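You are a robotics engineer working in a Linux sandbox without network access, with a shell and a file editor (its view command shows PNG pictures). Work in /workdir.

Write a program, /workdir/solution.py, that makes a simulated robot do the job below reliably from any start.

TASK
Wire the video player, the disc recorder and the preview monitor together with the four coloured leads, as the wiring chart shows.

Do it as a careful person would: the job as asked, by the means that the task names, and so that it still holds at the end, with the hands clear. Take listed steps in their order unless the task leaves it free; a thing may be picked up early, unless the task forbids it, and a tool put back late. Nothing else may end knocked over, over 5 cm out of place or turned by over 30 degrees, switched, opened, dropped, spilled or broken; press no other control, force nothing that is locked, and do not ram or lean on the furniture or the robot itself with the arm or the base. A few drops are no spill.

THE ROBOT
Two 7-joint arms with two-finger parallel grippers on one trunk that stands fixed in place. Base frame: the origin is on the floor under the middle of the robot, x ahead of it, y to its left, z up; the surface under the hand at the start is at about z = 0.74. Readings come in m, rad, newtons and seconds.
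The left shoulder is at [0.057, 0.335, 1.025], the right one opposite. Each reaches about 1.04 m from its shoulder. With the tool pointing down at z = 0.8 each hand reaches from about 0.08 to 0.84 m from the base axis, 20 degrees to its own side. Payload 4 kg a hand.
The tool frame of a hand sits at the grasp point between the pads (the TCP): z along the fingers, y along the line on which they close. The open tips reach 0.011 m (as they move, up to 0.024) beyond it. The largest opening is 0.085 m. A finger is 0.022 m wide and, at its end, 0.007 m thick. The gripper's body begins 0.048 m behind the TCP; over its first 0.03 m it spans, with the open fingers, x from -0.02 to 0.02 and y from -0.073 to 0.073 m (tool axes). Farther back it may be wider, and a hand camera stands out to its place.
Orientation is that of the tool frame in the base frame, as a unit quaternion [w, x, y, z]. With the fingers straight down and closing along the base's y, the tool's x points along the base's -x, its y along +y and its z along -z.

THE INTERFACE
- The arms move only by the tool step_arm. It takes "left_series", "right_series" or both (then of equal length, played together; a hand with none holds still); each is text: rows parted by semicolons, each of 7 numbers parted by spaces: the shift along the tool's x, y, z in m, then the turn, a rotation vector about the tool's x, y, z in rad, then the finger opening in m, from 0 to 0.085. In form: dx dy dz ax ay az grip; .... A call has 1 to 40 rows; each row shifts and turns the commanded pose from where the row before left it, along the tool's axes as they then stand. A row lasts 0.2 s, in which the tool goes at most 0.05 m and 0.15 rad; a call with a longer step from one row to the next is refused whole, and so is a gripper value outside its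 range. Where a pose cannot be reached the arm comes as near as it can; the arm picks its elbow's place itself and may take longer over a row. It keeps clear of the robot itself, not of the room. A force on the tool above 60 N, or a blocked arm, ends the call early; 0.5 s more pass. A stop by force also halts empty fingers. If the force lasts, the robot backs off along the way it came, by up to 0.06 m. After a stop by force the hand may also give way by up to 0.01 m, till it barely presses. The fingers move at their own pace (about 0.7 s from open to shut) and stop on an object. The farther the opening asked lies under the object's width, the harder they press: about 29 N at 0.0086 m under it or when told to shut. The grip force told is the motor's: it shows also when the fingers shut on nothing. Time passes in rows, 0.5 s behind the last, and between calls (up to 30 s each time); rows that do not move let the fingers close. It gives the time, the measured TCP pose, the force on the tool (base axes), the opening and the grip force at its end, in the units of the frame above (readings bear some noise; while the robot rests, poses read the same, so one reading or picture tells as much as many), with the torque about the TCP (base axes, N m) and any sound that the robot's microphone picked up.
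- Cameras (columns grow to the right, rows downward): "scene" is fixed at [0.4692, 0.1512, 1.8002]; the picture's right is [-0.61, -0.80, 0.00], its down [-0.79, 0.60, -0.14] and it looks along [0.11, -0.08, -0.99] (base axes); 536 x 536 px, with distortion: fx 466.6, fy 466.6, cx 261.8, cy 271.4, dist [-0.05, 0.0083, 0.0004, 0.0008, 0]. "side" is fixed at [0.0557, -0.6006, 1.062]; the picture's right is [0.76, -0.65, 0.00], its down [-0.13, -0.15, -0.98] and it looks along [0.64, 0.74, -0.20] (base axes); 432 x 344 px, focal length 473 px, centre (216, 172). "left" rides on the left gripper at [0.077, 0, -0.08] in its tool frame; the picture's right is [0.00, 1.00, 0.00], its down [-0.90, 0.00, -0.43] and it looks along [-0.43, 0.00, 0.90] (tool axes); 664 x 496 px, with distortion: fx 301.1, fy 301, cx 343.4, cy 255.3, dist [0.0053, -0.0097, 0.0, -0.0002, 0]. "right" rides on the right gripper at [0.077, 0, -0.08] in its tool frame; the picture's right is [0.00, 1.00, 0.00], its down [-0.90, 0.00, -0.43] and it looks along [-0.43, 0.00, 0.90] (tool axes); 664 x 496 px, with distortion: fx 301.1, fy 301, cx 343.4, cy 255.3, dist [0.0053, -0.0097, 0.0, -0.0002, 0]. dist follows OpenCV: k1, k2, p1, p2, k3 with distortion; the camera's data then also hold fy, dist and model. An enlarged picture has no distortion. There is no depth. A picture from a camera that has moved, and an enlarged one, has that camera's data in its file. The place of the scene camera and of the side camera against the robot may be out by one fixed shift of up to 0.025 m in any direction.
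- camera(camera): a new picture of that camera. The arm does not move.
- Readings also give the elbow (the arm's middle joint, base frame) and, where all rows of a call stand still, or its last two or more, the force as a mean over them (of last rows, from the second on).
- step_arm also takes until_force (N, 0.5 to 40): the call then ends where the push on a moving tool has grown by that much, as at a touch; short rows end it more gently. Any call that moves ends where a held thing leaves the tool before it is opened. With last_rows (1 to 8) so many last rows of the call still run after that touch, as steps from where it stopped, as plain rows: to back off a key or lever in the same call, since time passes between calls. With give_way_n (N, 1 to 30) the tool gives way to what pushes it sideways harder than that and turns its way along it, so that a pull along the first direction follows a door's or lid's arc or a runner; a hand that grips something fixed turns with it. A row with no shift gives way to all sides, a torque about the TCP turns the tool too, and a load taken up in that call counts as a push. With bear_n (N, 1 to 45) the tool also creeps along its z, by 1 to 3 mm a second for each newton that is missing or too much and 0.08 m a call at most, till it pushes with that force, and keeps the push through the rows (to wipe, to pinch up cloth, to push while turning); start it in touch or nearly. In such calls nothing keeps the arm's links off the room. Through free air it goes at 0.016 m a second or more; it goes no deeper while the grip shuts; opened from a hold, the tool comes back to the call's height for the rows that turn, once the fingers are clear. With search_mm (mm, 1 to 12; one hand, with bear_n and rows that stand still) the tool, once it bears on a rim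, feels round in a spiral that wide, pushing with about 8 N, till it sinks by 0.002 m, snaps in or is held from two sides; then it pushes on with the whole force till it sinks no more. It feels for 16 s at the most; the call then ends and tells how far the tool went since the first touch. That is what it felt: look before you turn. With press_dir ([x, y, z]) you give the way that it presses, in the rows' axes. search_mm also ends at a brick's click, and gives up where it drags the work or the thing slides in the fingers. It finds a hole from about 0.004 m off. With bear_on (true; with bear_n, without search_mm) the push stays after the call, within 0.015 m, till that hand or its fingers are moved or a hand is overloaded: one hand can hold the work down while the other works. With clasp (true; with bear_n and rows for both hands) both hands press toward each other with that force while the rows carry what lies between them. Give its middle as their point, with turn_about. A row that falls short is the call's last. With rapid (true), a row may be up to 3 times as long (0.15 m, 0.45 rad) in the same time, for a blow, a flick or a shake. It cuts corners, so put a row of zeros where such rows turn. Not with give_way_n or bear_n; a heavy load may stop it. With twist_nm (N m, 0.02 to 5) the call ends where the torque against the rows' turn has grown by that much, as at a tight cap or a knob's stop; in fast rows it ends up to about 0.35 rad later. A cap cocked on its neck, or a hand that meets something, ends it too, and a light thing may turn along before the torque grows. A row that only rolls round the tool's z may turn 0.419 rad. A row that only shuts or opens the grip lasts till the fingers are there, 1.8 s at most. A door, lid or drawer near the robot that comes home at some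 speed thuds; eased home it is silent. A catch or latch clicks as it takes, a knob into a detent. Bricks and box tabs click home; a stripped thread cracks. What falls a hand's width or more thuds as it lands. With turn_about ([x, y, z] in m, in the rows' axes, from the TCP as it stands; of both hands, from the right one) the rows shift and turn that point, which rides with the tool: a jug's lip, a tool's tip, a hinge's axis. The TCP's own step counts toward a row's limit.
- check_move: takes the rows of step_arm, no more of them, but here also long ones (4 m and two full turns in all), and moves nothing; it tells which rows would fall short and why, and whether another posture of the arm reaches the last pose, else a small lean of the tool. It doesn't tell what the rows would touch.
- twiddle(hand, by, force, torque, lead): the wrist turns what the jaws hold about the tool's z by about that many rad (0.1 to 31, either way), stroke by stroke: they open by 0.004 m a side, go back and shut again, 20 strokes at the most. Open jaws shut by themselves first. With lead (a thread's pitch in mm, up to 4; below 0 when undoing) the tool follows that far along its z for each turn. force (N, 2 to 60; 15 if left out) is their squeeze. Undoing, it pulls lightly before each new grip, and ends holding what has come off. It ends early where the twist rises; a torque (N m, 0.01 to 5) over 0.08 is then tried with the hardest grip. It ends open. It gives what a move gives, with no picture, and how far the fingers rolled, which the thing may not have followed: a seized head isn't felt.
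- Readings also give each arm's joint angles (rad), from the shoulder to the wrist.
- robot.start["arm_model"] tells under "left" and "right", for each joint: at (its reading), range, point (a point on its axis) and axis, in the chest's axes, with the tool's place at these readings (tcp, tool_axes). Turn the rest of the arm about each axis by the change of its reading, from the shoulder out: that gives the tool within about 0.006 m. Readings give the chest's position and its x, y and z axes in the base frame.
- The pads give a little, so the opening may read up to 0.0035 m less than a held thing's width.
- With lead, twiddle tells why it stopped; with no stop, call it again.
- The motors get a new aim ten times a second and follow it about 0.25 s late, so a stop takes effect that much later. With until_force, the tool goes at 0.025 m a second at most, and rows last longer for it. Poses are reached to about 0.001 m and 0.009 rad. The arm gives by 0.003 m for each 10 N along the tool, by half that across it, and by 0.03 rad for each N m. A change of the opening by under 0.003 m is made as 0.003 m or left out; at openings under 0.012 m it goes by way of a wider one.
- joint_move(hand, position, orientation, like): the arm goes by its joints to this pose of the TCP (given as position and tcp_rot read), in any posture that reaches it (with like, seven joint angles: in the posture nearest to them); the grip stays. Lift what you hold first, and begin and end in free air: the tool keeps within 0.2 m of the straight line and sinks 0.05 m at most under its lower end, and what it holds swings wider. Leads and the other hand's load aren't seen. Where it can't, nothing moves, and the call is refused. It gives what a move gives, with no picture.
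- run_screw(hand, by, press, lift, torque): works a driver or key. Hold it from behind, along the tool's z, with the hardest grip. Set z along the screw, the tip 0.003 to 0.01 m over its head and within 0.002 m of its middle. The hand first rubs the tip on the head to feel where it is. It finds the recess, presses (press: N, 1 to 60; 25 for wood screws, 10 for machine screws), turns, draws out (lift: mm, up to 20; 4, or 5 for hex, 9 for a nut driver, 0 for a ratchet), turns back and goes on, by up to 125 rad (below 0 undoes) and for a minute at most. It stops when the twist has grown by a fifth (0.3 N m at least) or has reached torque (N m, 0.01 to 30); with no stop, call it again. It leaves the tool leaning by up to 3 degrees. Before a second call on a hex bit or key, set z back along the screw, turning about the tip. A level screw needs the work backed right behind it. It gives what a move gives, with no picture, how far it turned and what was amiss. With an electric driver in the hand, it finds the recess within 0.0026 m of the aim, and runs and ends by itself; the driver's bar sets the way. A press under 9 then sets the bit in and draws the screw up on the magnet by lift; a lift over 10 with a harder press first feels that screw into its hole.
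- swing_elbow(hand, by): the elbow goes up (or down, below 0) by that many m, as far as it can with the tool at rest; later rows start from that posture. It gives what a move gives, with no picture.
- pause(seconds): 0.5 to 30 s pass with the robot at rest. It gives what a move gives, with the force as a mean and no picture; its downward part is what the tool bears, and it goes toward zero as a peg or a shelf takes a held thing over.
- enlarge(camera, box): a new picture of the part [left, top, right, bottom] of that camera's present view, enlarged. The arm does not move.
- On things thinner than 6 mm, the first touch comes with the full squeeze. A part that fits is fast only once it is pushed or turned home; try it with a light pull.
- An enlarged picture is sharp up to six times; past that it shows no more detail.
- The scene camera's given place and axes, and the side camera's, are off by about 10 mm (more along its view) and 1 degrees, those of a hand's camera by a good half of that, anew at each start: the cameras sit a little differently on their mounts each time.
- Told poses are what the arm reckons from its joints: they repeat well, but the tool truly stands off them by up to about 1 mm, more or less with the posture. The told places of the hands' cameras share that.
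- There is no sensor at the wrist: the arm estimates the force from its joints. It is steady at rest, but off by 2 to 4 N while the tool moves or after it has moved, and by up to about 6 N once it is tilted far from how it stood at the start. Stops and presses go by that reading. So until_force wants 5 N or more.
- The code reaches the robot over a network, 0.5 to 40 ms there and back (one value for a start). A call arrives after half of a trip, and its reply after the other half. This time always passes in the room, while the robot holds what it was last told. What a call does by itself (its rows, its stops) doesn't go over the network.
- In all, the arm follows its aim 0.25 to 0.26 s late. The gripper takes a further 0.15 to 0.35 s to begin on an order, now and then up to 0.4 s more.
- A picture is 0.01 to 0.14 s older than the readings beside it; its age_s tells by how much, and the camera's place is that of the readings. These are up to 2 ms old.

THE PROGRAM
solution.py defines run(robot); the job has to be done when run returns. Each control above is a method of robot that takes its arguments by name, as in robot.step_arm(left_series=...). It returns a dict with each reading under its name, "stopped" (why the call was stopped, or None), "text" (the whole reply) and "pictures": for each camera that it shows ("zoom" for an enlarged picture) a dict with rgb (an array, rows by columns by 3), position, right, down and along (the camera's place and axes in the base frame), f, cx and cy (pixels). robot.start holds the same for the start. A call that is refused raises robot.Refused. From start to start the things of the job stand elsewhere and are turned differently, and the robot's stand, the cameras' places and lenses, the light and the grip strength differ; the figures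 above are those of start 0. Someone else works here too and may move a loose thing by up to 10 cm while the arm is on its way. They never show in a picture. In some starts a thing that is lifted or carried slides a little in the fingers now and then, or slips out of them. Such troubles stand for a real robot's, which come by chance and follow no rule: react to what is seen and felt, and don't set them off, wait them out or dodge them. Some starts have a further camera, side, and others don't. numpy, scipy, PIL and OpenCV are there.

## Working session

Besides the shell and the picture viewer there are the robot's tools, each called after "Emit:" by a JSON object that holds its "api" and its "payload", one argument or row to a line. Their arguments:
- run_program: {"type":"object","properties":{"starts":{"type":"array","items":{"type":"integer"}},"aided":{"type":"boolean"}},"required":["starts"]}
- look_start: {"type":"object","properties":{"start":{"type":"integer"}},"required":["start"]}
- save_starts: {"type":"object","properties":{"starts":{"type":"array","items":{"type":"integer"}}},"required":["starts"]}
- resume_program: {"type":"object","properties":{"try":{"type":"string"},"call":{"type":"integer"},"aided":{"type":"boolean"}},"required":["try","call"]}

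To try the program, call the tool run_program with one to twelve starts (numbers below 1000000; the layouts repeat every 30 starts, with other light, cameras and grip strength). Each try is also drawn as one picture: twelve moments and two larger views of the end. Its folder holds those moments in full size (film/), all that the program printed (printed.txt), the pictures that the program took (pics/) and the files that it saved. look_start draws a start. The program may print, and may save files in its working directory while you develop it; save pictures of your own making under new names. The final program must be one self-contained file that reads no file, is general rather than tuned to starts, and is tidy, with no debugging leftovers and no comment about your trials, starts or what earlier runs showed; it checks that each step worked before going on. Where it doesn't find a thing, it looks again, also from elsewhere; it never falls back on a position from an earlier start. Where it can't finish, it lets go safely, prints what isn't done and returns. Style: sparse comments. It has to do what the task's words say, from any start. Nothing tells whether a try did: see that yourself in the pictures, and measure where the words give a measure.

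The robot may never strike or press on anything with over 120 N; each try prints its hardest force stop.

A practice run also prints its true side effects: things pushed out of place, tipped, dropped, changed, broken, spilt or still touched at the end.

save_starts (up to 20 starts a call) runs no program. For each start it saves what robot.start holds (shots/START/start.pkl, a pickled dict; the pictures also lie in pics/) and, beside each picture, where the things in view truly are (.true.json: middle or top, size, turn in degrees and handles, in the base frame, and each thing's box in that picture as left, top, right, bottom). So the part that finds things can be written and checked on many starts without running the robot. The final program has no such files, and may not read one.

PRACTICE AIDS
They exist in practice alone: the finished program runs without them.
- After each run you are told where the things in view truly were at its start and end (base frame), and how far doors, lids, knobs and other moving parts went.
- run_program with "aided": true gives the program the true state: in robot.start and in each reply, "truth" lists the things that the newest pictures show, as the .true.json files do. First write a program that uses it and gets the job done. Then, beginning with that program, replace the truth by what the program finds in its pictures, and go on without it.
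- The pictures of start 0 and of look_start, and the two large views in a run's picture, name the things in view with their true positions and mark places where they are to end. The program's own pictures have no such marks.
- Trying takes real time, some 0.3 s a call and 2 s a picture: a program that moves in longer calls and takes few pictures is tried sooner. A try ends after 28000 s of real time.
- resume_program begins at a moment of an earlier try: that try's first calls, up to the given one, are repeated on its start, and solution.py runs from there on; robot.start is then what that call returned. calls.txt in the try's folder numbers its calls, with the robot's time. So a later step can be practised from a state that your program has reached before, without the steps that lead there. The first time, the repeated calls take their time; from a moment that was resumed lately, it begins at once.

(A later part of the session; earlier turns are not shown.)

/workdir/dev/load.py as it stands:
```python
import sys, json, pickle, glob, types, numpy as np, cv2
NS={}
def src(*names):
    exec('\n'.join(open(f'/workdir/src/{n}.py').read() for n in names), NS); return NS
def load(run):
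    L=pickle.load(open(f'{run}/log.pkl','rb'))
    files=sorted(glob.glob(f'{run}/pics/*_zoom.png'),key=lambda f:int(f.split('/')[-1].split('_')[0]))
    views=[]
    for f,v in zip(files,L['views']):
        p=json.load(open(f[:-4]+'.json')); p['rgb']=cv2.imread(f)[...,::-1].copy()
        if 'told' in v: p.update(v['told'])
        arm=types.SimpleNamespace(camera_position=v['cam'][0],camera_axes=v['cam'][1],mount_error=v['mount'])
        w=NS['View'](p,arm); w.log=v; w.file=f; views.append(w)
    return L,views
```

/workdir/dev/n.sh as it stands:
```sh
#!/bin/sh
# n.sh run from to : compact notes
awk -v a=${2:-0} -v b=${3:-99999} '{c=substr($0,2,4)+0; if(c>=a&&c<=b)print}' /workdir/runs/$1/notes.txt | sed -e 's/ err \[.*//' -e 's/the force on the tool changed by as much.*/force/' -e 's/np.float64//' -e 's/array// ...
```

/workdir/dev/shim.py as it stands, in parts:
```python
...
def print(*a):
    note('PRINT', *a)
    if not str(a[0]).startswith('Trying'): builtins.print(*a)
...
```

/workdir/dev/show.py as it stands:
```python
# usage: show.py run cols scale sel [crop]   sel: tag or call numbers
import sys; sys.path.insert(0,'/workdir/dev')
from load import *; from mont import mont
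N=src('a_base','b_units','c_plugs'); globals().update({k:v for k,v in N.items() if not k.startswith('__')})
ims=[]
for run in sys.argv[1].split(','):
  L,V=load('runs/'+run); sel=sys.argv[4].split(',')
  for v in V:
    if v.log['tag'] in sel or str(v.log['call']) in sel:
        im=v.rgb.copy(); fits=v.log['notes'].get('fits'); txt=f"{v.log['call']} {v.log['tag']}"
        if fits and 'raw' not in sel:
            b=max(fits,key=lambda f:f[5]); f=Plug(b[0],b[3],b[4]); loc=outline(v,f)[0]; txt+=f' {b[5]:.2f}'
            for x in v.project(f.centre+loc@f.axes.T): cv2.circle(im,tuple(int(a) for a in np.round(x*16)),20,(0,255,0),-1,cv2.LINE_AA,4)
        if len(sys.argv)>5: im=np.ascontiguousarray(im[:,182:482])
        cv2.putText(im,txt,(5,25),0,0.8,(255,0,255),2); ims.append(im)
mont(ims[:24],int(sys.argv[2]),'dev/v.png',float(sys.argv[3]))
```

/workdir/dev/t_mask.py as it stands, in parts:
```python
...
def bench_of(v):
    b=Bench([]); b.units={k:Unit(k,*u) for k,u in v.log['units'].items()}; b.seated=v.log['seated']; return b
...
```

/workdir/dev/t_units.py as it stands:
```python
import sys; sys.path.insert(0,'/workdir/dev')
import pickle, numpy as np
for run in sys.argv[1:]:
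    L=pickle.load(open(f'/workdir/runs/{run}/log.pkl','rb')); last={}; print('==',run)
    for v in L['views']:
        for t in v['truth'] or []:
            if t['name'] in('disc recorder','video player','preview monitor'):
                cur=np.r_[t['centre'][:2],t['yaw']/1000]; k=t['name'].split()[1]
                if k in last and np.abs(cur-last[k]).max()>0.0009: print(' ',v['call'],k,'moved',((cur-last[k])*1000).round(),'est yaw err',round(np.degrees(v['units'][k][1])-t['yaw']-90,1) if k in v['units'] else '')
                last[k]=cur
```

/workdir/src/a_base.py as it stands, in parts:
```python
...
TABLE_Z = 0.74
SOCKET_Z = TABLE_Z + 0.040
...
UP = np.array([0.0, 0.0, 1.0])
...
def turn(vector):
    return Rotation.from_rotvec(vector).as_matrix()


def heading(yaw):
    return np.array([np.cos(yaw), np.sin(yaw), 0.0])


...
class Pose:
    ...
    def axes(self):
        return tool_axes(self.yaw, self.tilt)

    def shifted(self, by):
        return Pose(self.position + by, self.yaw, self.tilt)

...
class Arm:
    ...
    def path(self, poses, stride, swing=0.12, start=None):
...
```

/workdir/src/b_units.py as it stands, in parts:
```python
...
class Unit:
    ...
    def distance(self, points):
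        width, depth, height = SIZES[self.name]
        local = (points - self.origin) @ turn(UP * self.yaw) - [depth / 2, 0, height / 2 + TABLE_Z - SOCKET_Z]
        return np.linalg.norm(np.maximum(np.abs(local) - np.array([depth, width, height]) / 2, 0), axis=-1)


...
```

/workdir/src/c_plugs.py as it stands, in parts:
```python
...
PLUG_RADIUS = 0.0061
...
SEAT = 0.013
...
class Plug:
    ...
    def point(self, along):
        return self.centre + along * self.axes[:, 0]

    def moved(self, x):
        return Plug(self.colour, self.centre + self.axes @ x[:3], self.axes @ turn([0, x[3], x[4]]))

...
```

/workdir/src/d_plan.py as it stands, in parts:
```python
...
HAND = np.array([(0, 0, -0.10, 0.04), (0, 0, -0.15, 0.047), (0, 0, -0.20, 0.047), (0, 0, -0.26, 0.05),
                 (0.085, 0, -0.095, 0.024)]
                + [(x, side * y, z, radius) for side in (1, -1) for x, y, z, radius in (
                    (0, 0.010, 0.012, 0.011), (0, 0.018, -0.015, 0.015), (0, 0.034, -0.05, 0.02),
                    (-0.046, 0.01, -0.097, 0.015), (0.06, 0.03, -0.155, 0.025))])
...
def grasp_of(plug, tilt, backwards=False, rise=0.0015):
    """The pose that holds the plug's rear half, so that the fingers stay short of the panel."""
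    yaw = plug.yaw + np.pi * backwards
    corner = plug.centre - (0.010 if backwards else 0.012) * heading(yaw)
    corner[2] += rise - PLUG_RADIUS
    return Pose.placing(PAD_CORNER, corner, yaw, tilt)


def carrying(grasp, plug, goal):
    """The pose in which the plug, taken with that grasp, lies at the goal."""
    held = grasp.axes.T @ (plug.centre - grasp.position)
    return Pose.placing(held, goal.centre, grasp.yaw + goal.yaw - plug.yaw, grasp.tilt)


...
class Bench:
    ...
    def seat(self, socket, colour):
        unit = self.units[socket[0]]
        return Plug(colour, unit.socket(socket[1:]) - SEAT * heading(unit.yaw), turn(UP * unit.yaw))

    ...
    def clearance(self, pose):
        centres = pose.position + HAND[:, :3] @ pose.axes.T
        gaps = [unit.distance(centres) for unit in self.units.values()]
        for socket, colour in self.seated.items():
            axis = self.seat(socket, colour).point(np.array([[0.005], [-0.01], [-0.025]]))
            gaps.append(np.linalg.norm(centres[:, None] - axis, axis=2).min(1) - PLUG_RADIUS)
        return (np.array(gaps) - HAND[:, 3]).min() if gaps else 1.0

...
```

View /workdir/dev/v.png

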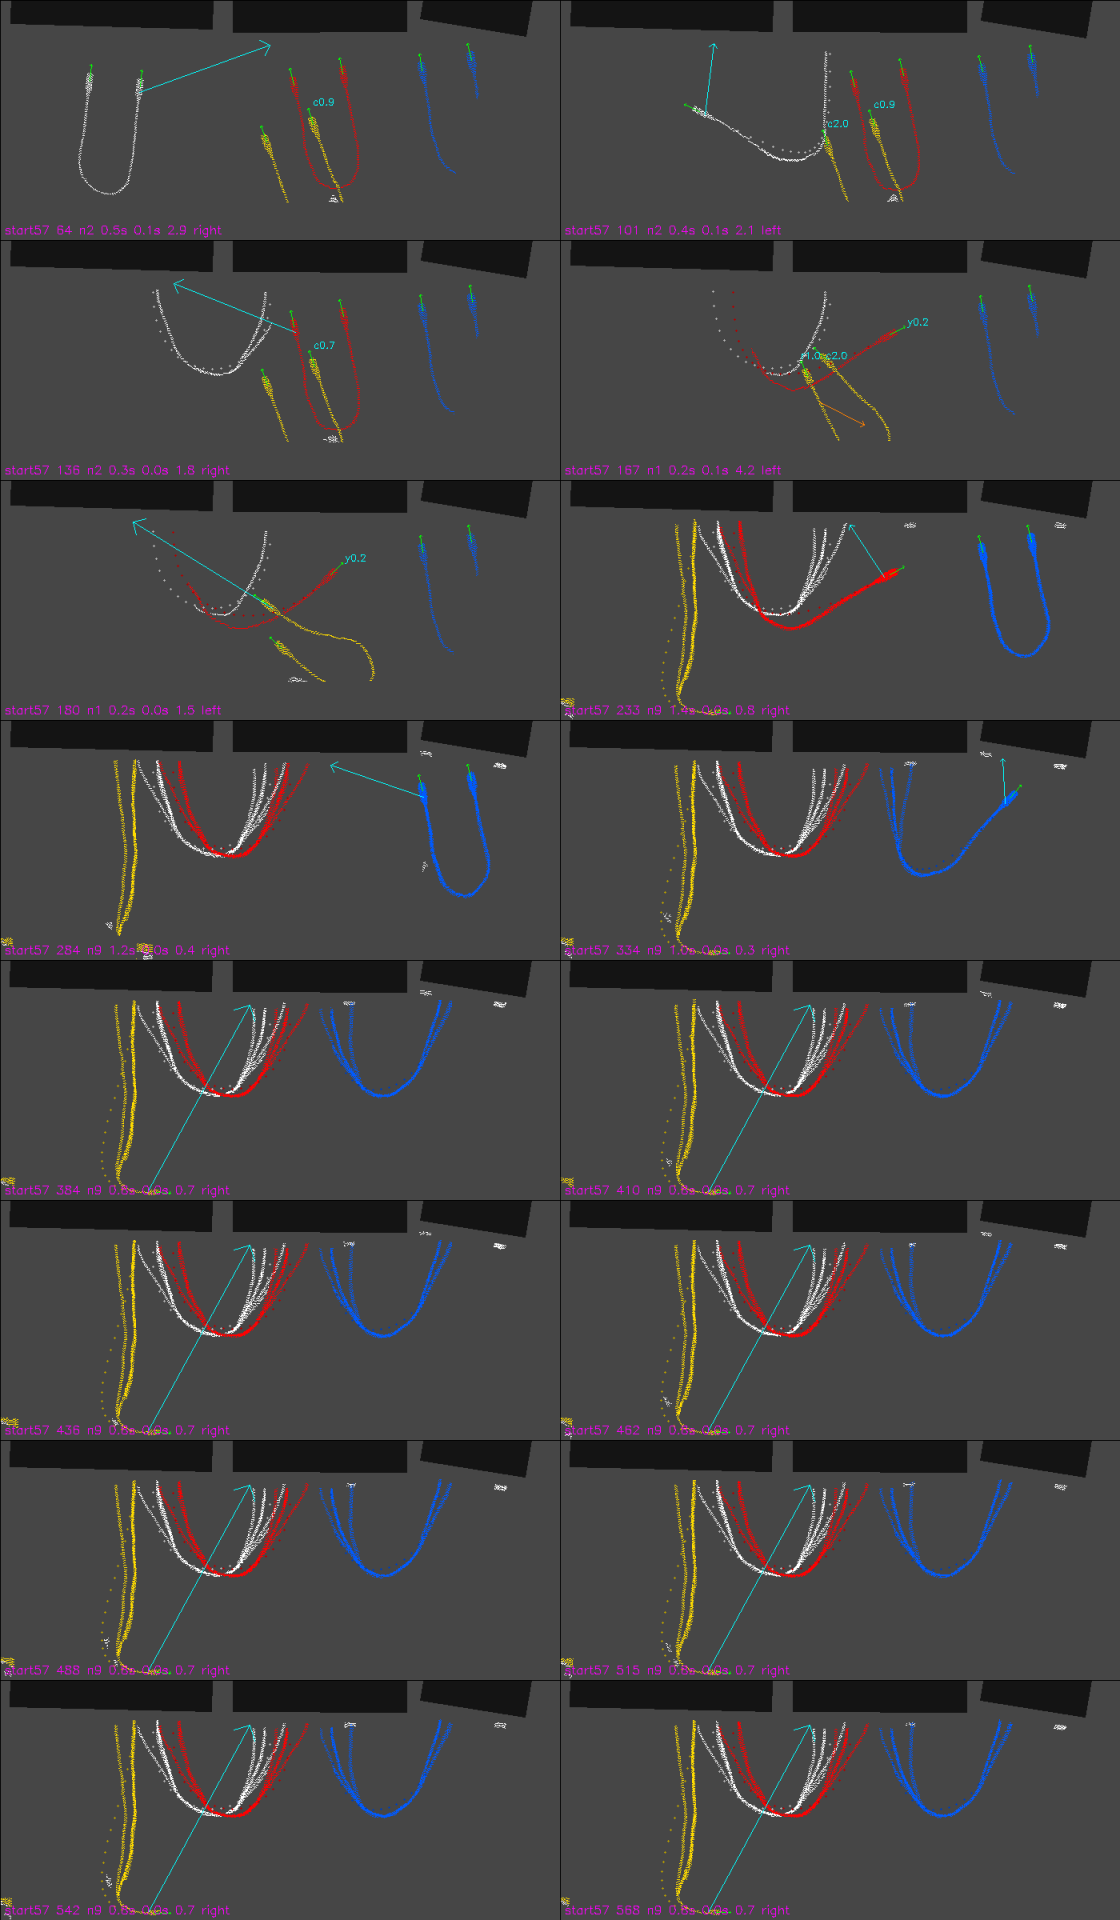

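```bash
cd /workdir; dev/n.sh 027_start57 182 214 165 | cut -c1-150; python - <<'E'
import pickle
L=pickle.load(open('runs/027_start57/log.pkl','rb'))['views']
print([(v['call'],v['tag']) for v in L if 175<v['call']<415 and (v['call']>383 or v['call']<235)])
E
python dev/show.py 027_start57 3 0.62 180,191,387,391,404,413,raw
```

```text
[182 248s] MOVE left yellow [ 0.5 -0.09] 55.0 tilt 22.0 -> ('player', 'out', 'yellow') cost 1.45
[188 256s] picked c [-1.1 0. 23.3] tilt 22.1 yaw -0.0 w 12.3 F 35.0 [-0. 3. 3.] q 1.00/2
[190 271s] step_arm stopped: None ['heard: thud']
[191 271s] held c [-0.6 1.3 23.7] tilt 22.1 yaw 0.3 w 12.3 q 0.92/1
[193 275s] unit player 2 rings; moved [-1.7 -0.3 0.7] 0.1 z 779.9 miss 0.0
[194 275s] held c [-0.7 1.3 23.8] tilt 22.2 yaw 0.3 w 12.3 q 0.92/1
[199 281s] enter [-6.6 0.5 -0. ] [ 5.8 0.5 -0.5] F [-6.4 2.9 4.2]
[208 292s] push 8.2 2.8/6 3.8/8 4.9/7r 5.4/8r 8.3/7r* 9.5/11* SNAP
[209 292s] gap player out yellow 0.3 [-0.3 0.3 -0. ] q 1.00/1
[(180, 'survey'), (184, 'sight_plug'), (191, 'recheck'), (193, 'locate'), (194, 'recheck'), (209, 'sight_seat'), (213, 'survey'), (217, 'survey'), (221, 'survey'), (224, 'survey'), (225, 'survey'), (228, 'survey'), (229, 'survey'), (232, 'survey'), (233, 'survey'), (384, 'survey'), (387, 'sight_plug'), (391, 'survey'), (395, 'survey'), (398, 'survey'), (401, 'survey'), (402, 'survey'), (405, 'survey'), (406, 'survey'), (409, 'survey'), (410, 'survey'), (413, 'sight_cord')]
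```

View /workdir/dev/v.png

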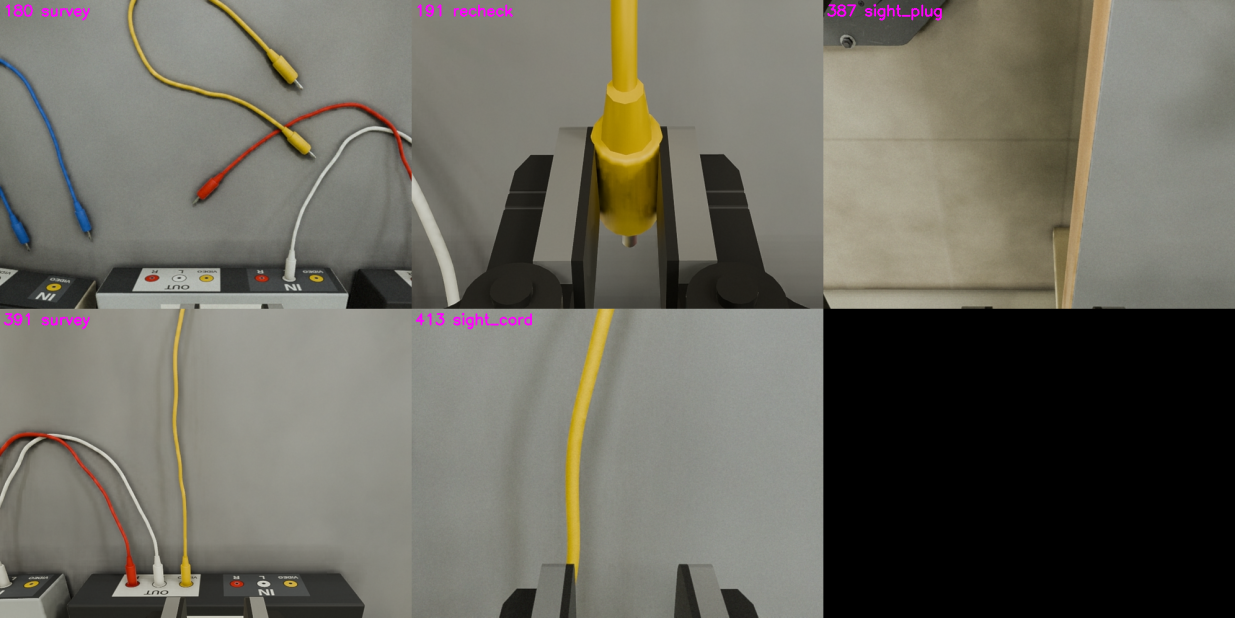

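```bash
cd /workdir; dev/n.sh 027_start53 0 560 165 | grep -E "survey|MOVE|PRINT|stopped|INSP|NO SNAP|FEEL" | head -44; python dev/t_units.py 027_start53 | head; python dev/t_plan.py 0.6 027_start53
```

```text
[ 61 60s] survey 2 views: y(0.59,0.14,0) y(0.59,0.05,0,r0.7) w(0.59,0.30,0) w(0.59,0.21,0) r(0.55,-0.11,-45) r(0.60,-0.05,-40) b(0.63,-0.15,5) b(0.64,-0.24,5)
[ 63 62s] MOVE right yellow [0.59 0.05] 0.0 tilt 22.0 -> ('recorder', 'in', 'yellow') cost 5.99
[ 97 106s] survey 2 views: y(0.60,0.14,15) w(0.59,0.30,0) w(0.59,0.21,0) r(0.55,-0.11,-40) r(0.60,-0.05,-40,y0.7) b(0.62,-0.15,5) b(0.63,-0.24,5)
[ 98 106s] MOVE left white [0.59 0.21] 0.0 tilt 22.0 -> ('recorder', 'in', 'white') cost 4.16
[132 156s] survey 2 views: y(0.59,0.14,20) w(0.56,0.23,60) r(0.55,-0.11,-40) r(0.60,-0.05,-45,y0.7,w0.5) b(0.63,-0.15,5) b(0.64,-0.24,5)
[133 156s] MOVE left white [0.56 0.23] 60.0 tilt 22.0 -> ('player', 'out', 'white') cost 5.05
[166 195s] survey 2 views: y(0.60,0.14,20,w0.5) r(0.55,-0.11,-40) r(0.60,-0.05,-40,y0.7) b(0.63,-0.15,5) b(0.64,-0.24,5)
[168 199s] MOVE right blue [ 0.64 -0.24] 5.0 tilt 28.0 -> ('monitor', 'in', 'yellow') cost 3.05
[183 218s] PRINT Trying again: the right hand was stopped: fell short
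[187 229s] INSPECT unsure
[214 255s] survey 2 views: y(0.59,0.14,20,w0.5) r(0.55,-0.11,-40) r(0.60,-0.05,-40,y0.7) b(0.63,-0.14,25) b(0.64,-0.24,10)
[215 255s] MOVE right red [ 0.55 -0.11] -40.0 tilt 22.0 -> ('recorder', 'in', 'red') cost 3.95
[245 291s] survey 1 views: y(0.59,0.14,20,w0.5) r(0.61,-0.04,-45,c2.0,y0.8) b(0.63,-0.14,25) b(0.64,-0.25,10)
[246 291s] MOVE right blue [ 0.63 -0.14] 25.0 tilt 22.0 -> ('recorder', 'out', 'yellow') cost 2.93
[276 328s] survey 1 views: y(0.59,0.14,20,w0.5) r(0.61,-0.04,-45,c2.0,y0.8) b(0.64,-0.24,-20)
[278 332s] MOVE left yellow [0.59 0.14] 20.0 tilt 22.0 -> ('player', 'out', 'yellow') cost 4.02
[309 372s] survey 2 views: r(0.64,-0.04,-40,c2.0) b(0.65,-0.24,-15)
[311 376s] MOVE right blue [ 0.65 -0.24] -15.0 tilt 5.0 -> ('relay', ([ 0.65, -0.27]), (-25.0)) cost 2.06
[327 397s] survey 2 views: r(0.64,-0.04,-40,c2.0) b(0.65,-0.28,-25)
[328 397s] MOVE right blue [ 0.65 -0.28] -25.0 tilt 28.0 -> ('monitor', 'in', 'yellow') cost 0.31
[343 417s] PRINT Trying again: the right hand was stopped: fell short
[347 426s] INSPECT unsure
[383 457s] survey 2 views: r(0.64,-0.04,-40,c2.0) b(0.66,-0.28,-25)
[384 457s] MOVE right blue [ 0.66 -0.28] -25.0 tilt 5.0 -> ('relay', ([ 0.65, -0.27]), (-25.0)) cost 2.01
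[400 477s] survey 2 views: r(0.64,-0.04,-40,c2.0) b(0.65,-0.28,-25)
[401 477s] MOVE right blue [ 0.61 -0.26] -25.0 tilt 2.9 -> ('drag', ([ 0.61, -0.2 ]), (-60.8)) cost 3.07
[416 495s] survey 2 views: r(0.64,-0.04,-40,c2.0) b(0.65,-0.24,-35)
[417 495s] MOVE right blue [ 0.61 -0.21] -31.0 tilt 2.9 -> ('drag', ([ 0.62, -0.16]), (-67.9)) cost 3.09
[429 510s] survey 1 views: r(0.64,-0.04,-40,c2.0) b(0.65,-0.18,-25)
[430 510s] MOVE right blue [ 0.65 -0.18] -25.0 tilt 28.0 -> ('monitor', 'in', 'yellow') cost 0.35
[445 531s] PRINT Trying again: the right hand was stopped: fell short
[446 534s] step_arm stopped: stopped in row 3 (right hand): force
[447 535s] step_arm stopped: stopped in row 2 (right hand): force
[449 537s] INSPECT unsure
[480 561s] survey 1 views: r(0.64,-0.04,-40,c2.0) b(0.72,-0.25,-15)
[482 566s] MOVE right blue [ 0.67 -0.24] -11.0 tilt 2.9 -> ('drag', ([ 0.58, -0.28]), (11.1)) cost 3.07
[498 586s] survey 2 views: r(0.64,-0.04,-40,c2.0) b(0.62,-0.30,-30)
[499 586s] MOVE right blue [ 0.62 -0.3 ] -30.0 tilt 28.0 -> ('monitor', 'in', 'yellow') cost 0.34
[515 606s] PRINT Trying again: the right hand was stopped: fell short
[519 618s] INSPECT unsure
[555 648s] survey 2 views: r(0.64,-0.04,-40,c2.0) b(0.62,-0.30,-35)
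[556 648s] MOVE right blue [ 0.62 -0.3 ] -35.0 tilt 5.0 -> ('relay', ([ 0.65, -0.27]), (-25.0)) cost 2.06
== 027_start53
  90 recorder moved [1. 0. 0.] est yaw err 0.4
  191 recorder moved [0. 0. 1.] est yaw err -0.6
  660 recorder moved [1. 0. 0.] est yaw err -0.4
  747 recorder moved [0. 1. 0.] est yaw err -0.1
  843 recorder moved [1. 0. 0.] est yaw err 0.1
  913 recorder moved [ 1. -1.  1.] est yaw err -0.6
  987 recorder moved [1. 0. 0.] est yaw err -0.3
  1196 recorder moved [1. 0. 1.] est yaw err -0.6
  1311 recorder moved [1. 0. 0.] est yaw err -0.3
```

View /workdir/dev/v.png

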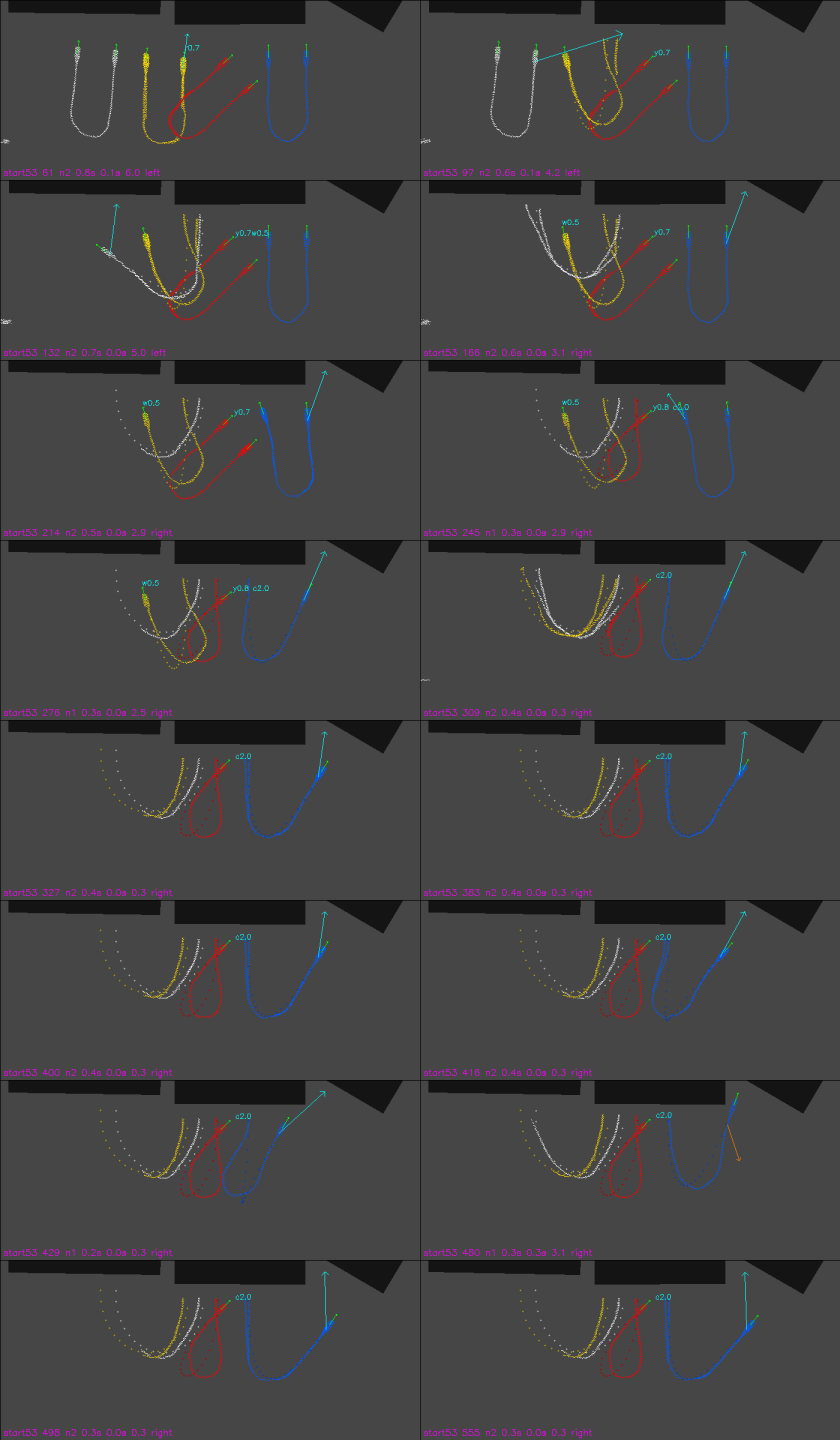

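```bash
cd /workdir; dev/n.sh 027_start53 168 190 200; dev/n.sh 027_start53 0 9999 130 | grep -E "limit|PRINT" | sed 's/^\[[^]]*\]//' | sort | uniq -c; cat > dev/t_clear.py <<'E'
import sys; sys.path.insert(0,'/workdir/dev')
from t_mask import *
for a in sys.argv[1:]:
    L,V=load('runs/'+a); v=[v for v in V if v.log['tag']=='survey'][0]; b=bench_of(v); b.seated={}
    k=('monitor','in','yellow'); seat=b.seat(k,'blue'); lying=seat.moved(np.array([0,0,TABLE_Z+PLUG_RADIUS-SOCKET_Z,0,0])); out=[]
    for tilt in (22,28):
        rel=carrying(grasp_of(lying,np.radians(tilt)),lying,seat); r=[]
        for back in (0,0.02,0.04):
            p=rel.shifted(-back*heading(rel.yaw)); c=p.position+HAND[:,:3]@p.axes.T
            g=b.units['recorder'].distance(c)-HAND[:,3]; r.append(f"{g.min()*1e3:.0f}({g.argmin()})")
        out.append(f"t{tilt} rec {' '.join(r)} all {b.clearance(rel)*1e3:.0f}")
    R=b.units['recorder']; print(a[4:], 'socket in rec frame',((seat.point(SEAT)-R.origin)@turn(UP*R.yaw))[:2].round(3), 'yaw %.0f'%np.degrees(seat.yaw-R.yaw), ' | '.join(out))
E
python dev/t_clear.py 027_start53 024_start6 025_start9 025_start14 024_start3 026_start17 027_start56 026_start20; python dev/show.py 027_start53 3 0.62 179,180,181,182,339,340,341,raw
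```

```text
[168 199s] MOVE right blue [ 0.64 -0.24] 5.0 tilt 28.0 -> ('monitor', 'in', 'yellow') cost 3.05
[174 206s] picked c [-1.7 0. 25. ] tilt 28.2 yaw 0.0 w 12.4 F 27.8 [ 0. -0. 0.] q 1.00/2
[177 211s] held c [-1.9 -0.2 25.2] tilt 28.2 yaw 0.3 w 12.4 q 0.86/1
[179 215s] unit monitor 2 rings; moved [-0.4 -0.9 -0.7] 0.1 z 779.2 miss 0.0
[180 215s] held c [-2. -0.2 25.4] tilt 28.2 yaw 0.3 w 12.4 q 0.86/1
[183 218s] PRINT Trying again: the right hand was stopped: fell short
[187 229s] INSPECT unsure
      1  PRINT Not done: the blue lead is not home in the monitor's yellow IN socket.
      5  PRINT Trying again: the blue plug does not find its socket
      7  PRINT Trying again: the right hand was stopped: fell short
      1  step_arm stopped: stopped in row 8 (right hand): the force on the tool passed its limit at 60 N (the reading []
start53 socket in rec frame [ 0.054 -0.216] yaw -30 t22 rec 11(7) 6(6) -4(6) all 2 | t28 rec 7(7) 4(6) -6(6) all 7
start6 socket in rec frame [ 0.034 -0.21 ] yaw -27 t22 rec 10(7) 1(6) 5(6) all 2 | t28 rec 7(7) 0(6) 8(6) all 7
start9 socket in rec frame [ 0.074 -0.224] yaw -27 t22 rec 14(7) 10(7) 6(6) all 2 | t28 rec 10(7) 7(7) 4(6) all 10
start14 socket in rec frame [ 0.013 -0.214] yaw -25 t22 rec 12(7) 18(6) 30(6) all 2 | t28 rec 13(7) 20(6) 33(6) all 10
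start3 socket in rec frame [ 0.05  -0.216] yaw -25 t22 rec 11(7) 8(7) 1(6) all 2 | t28 rec 7(7) 6(7) 1(6) all 7
start17 socket in rec frame [ 0.003 -0.216] yaw -18 t22 rec 22(7) 33(6) 47(6) all 2 | t28 rec 25(7) 36(6) 50(6) all 10
start56 socket in rec frame [ 0.073 -0.22 ] yaw -17 t22 rec 16(7) 13(7) 10(7) all 2 | t28 rec 12(7) 10(7) 8(7) all 10
start20 socket in rec frame [ 0.023 -0.235] yaw -14 t22 rec 28(7) 32(7) 43(7) all 2 | t28 rec 27(7) 35(7) 47(7) all 10
```

View /workdir/runs/027_start53/film.png

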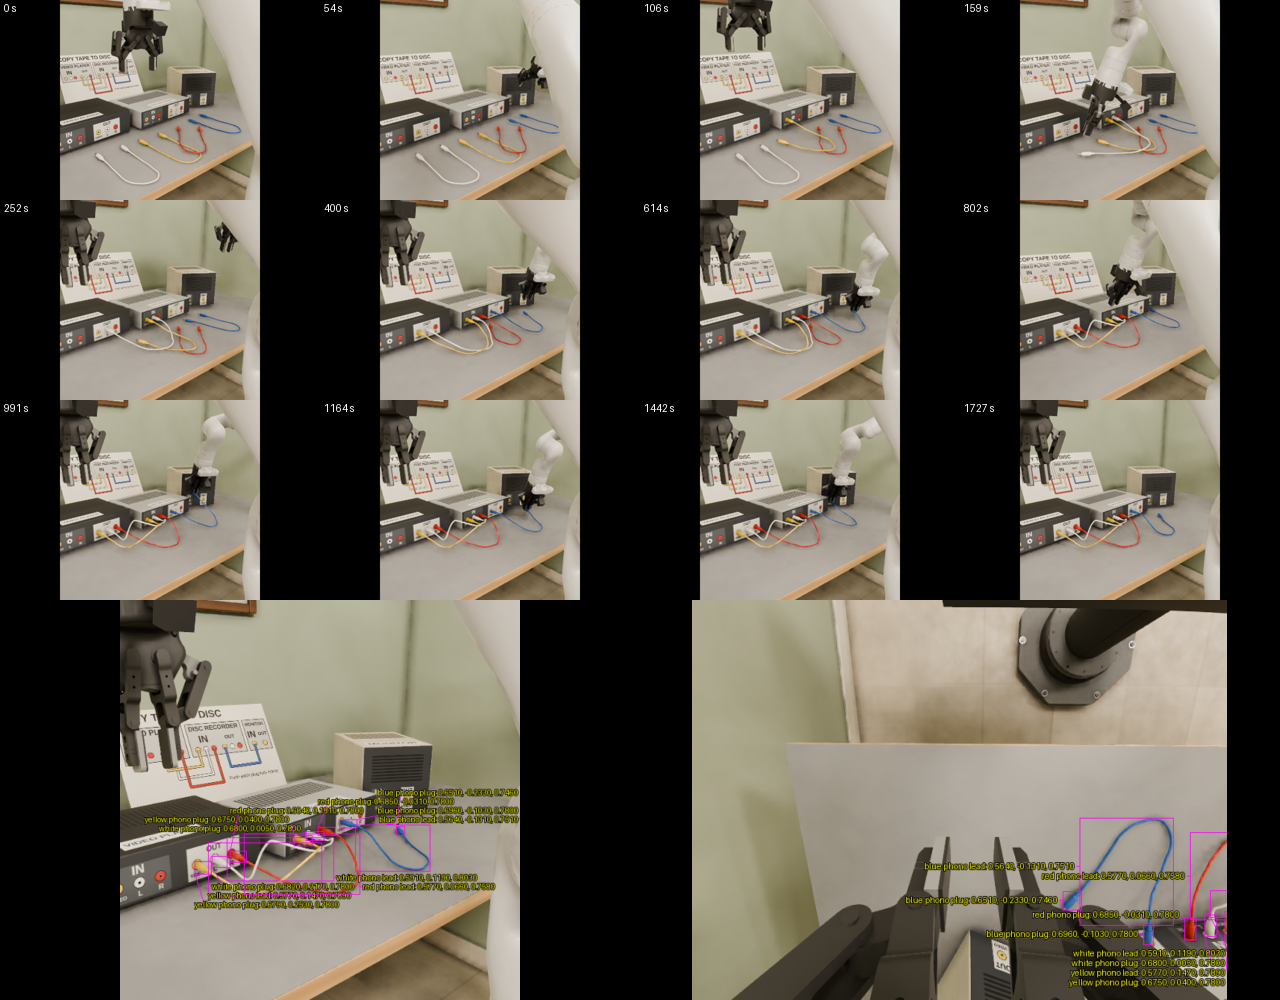

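```bash
cd /workdir; cat > solution.py <<'E'
import numpy as np, cv2
from scipy.spatial.transform import Rotation
def run(robot):
    S=dict(robot.start); ims=[]
    def ax():
        w,x,y,z=S['left_tcp_rot']; return Rotation.from_quat([x,y,z,w]).as_matrix()
    def mv(d,g,n=6,**k):
        s=ax().T@np.array(d)/n
        r=robot.step_arm(left_series='; '.join([f"{s[0]:.5f} {s[1]:.5f} {s[2]:.5f} 0 0 0 {g}"]*n),**k); S.update(r)
        print(d,g,str(r['stopped'])[:25],np.round(S['left_position'],3),np.round(S['left_ft_force'],1),round(S['left_grip_width'],4))
    def pic():
        a=robot.enlarge(camera='left',box=[130,110,560,431])['pictures']['zoom']['rgb']
        b=robot.enlarge(camera='side',box=[60,40,260,199])['pictures']['zoom']['rgb']
        ims.append(np.vstack([cv2.resize(a,(440,330)),cv2.resize(b,(440,350))]))
    print(np.round(S['left_position'],3),S['left_ft_force']); pic()
    mv([0,0,0],0.022,1); pic()
    mv([0,0,0.14],0.022,14,until_force=7); pic()
    mv([0.04,0.0,-0.01],0.022,6,until_force=7)
    mv([0,0,0.12],0.022,14,until_force=7); pic()
    cv2.imwrite('exp.png',np.hstack(ims)[...,::-1])
E
```

```text
(no output)
```

Emit:
{"api": "resume_program", "payload": {
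  "try": "027_start56",
  "call": 278,
  "aided": true
}}

```text
start 56: the program ran to its end; ended at 364 s after 12 calls; force stops 0; side effects: none; picture: runs/028_start56/film.png
truly, at the start (base frame, m): white phono lead middle [0.446, 0.418, 0.743]; white phono plug middle [0.574, 0.401, 0.746], turned -118.0 degrees; white phono plug middle [0.531, 0.322, 0.746], turned -118.0 degrees; yellow phono lead middle [0.395, 0.156, 0.743]; yellow phono plug middle [0.51, 0.212, 0.746], turned -85.0 degrees; yellow phono plug middle [0.519, 0.122, 0.746], turned -85.0 degrees; red phono lead middle [0.414, 0.036, 0.743]; red phono plug middle [0.54, 0.063, 0.746], turned -98.0 degrees; red phono plug middle [0.527, -0.026, 0.746], turned -98.0 degrees; blue phono lead middle [0.414, -0.175, 0.743]; blue phono plug middle [0.532, -0.125, 0.746], turned -87.0 degrees; blue phono plug middle [0.536, -0.214, 0.746], turned -87.0 degrees; video player middle [0.763, 0.385, 0.786], turned -92.0 degrees; disc recorder middle [0.732, 0.028, 0.779], turned -91.0 degrees; preview monitor middle [0.792, -0.276, 0.83], turned -107.0 degrees
truly, at the end (base frame, m): white phono lead middle [0.51, 0.217, 0.76]; white phono plug middle [0.632, 0.313, 0.78], turned -91.0 degrees; white phono plug middle [0.61, 0.118, 0.78], turned -91.0 degrees; yellow phono lead middle [0.464, 0.118, 0.753]; yellow phono plug middle [0.496, 0.214, 0.746], turned -55.0 degrees; yellow phono plug middle [0.611, 0.154, 0.78], turned -90.0 degrees; red phono lead middle [0.472, 0.059, 0.752]; red phono plug middle [0.554, 0.077, 0.746], turned -106.0 degrees; red phono plug middle [0.61, 0.082, 0.78], turned -91.0 degrees; blue phono lead middle [0.539, -0.102, 0.759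]; blue phono plug middle [0.609, 0.009, 0.78], turned -91.0 degrees; blue phono plug middle [0.68, -0.189, 0.78], turned -107.0 degrees; disc recorder middle [0.732, 0.028, 0.779], turned -91.0 degrees; video player middle [0.763, 0.385, 0.786], turned -92.0 degrees; preview monitor middle [0.792, -0.276, 0.83], turned -107.0 degrees
[0.445 0.175 0.774] [2.0, 1.2, -1.4]
[0, 0, 0] 0.022 None [0.448 0.175 0.774] [ 1.6  0.6 -1.2] 0.0229
[0, 0, 0.14] 0.022 stopped in row 8 (left ha [0.45  0.174 0.838] [ 2.6  1.1 -1.8] 0.0229
[0.04, 0.0, -0.01] 0.022 None [0.488 0.174 0.829] [-0.8  1.2 -2.3] 0.022
[0, 0, 0.12] 0.022 None [0.487 0.175 0.95 ] [-0.6  0.7 -0.5] 0.0224
```

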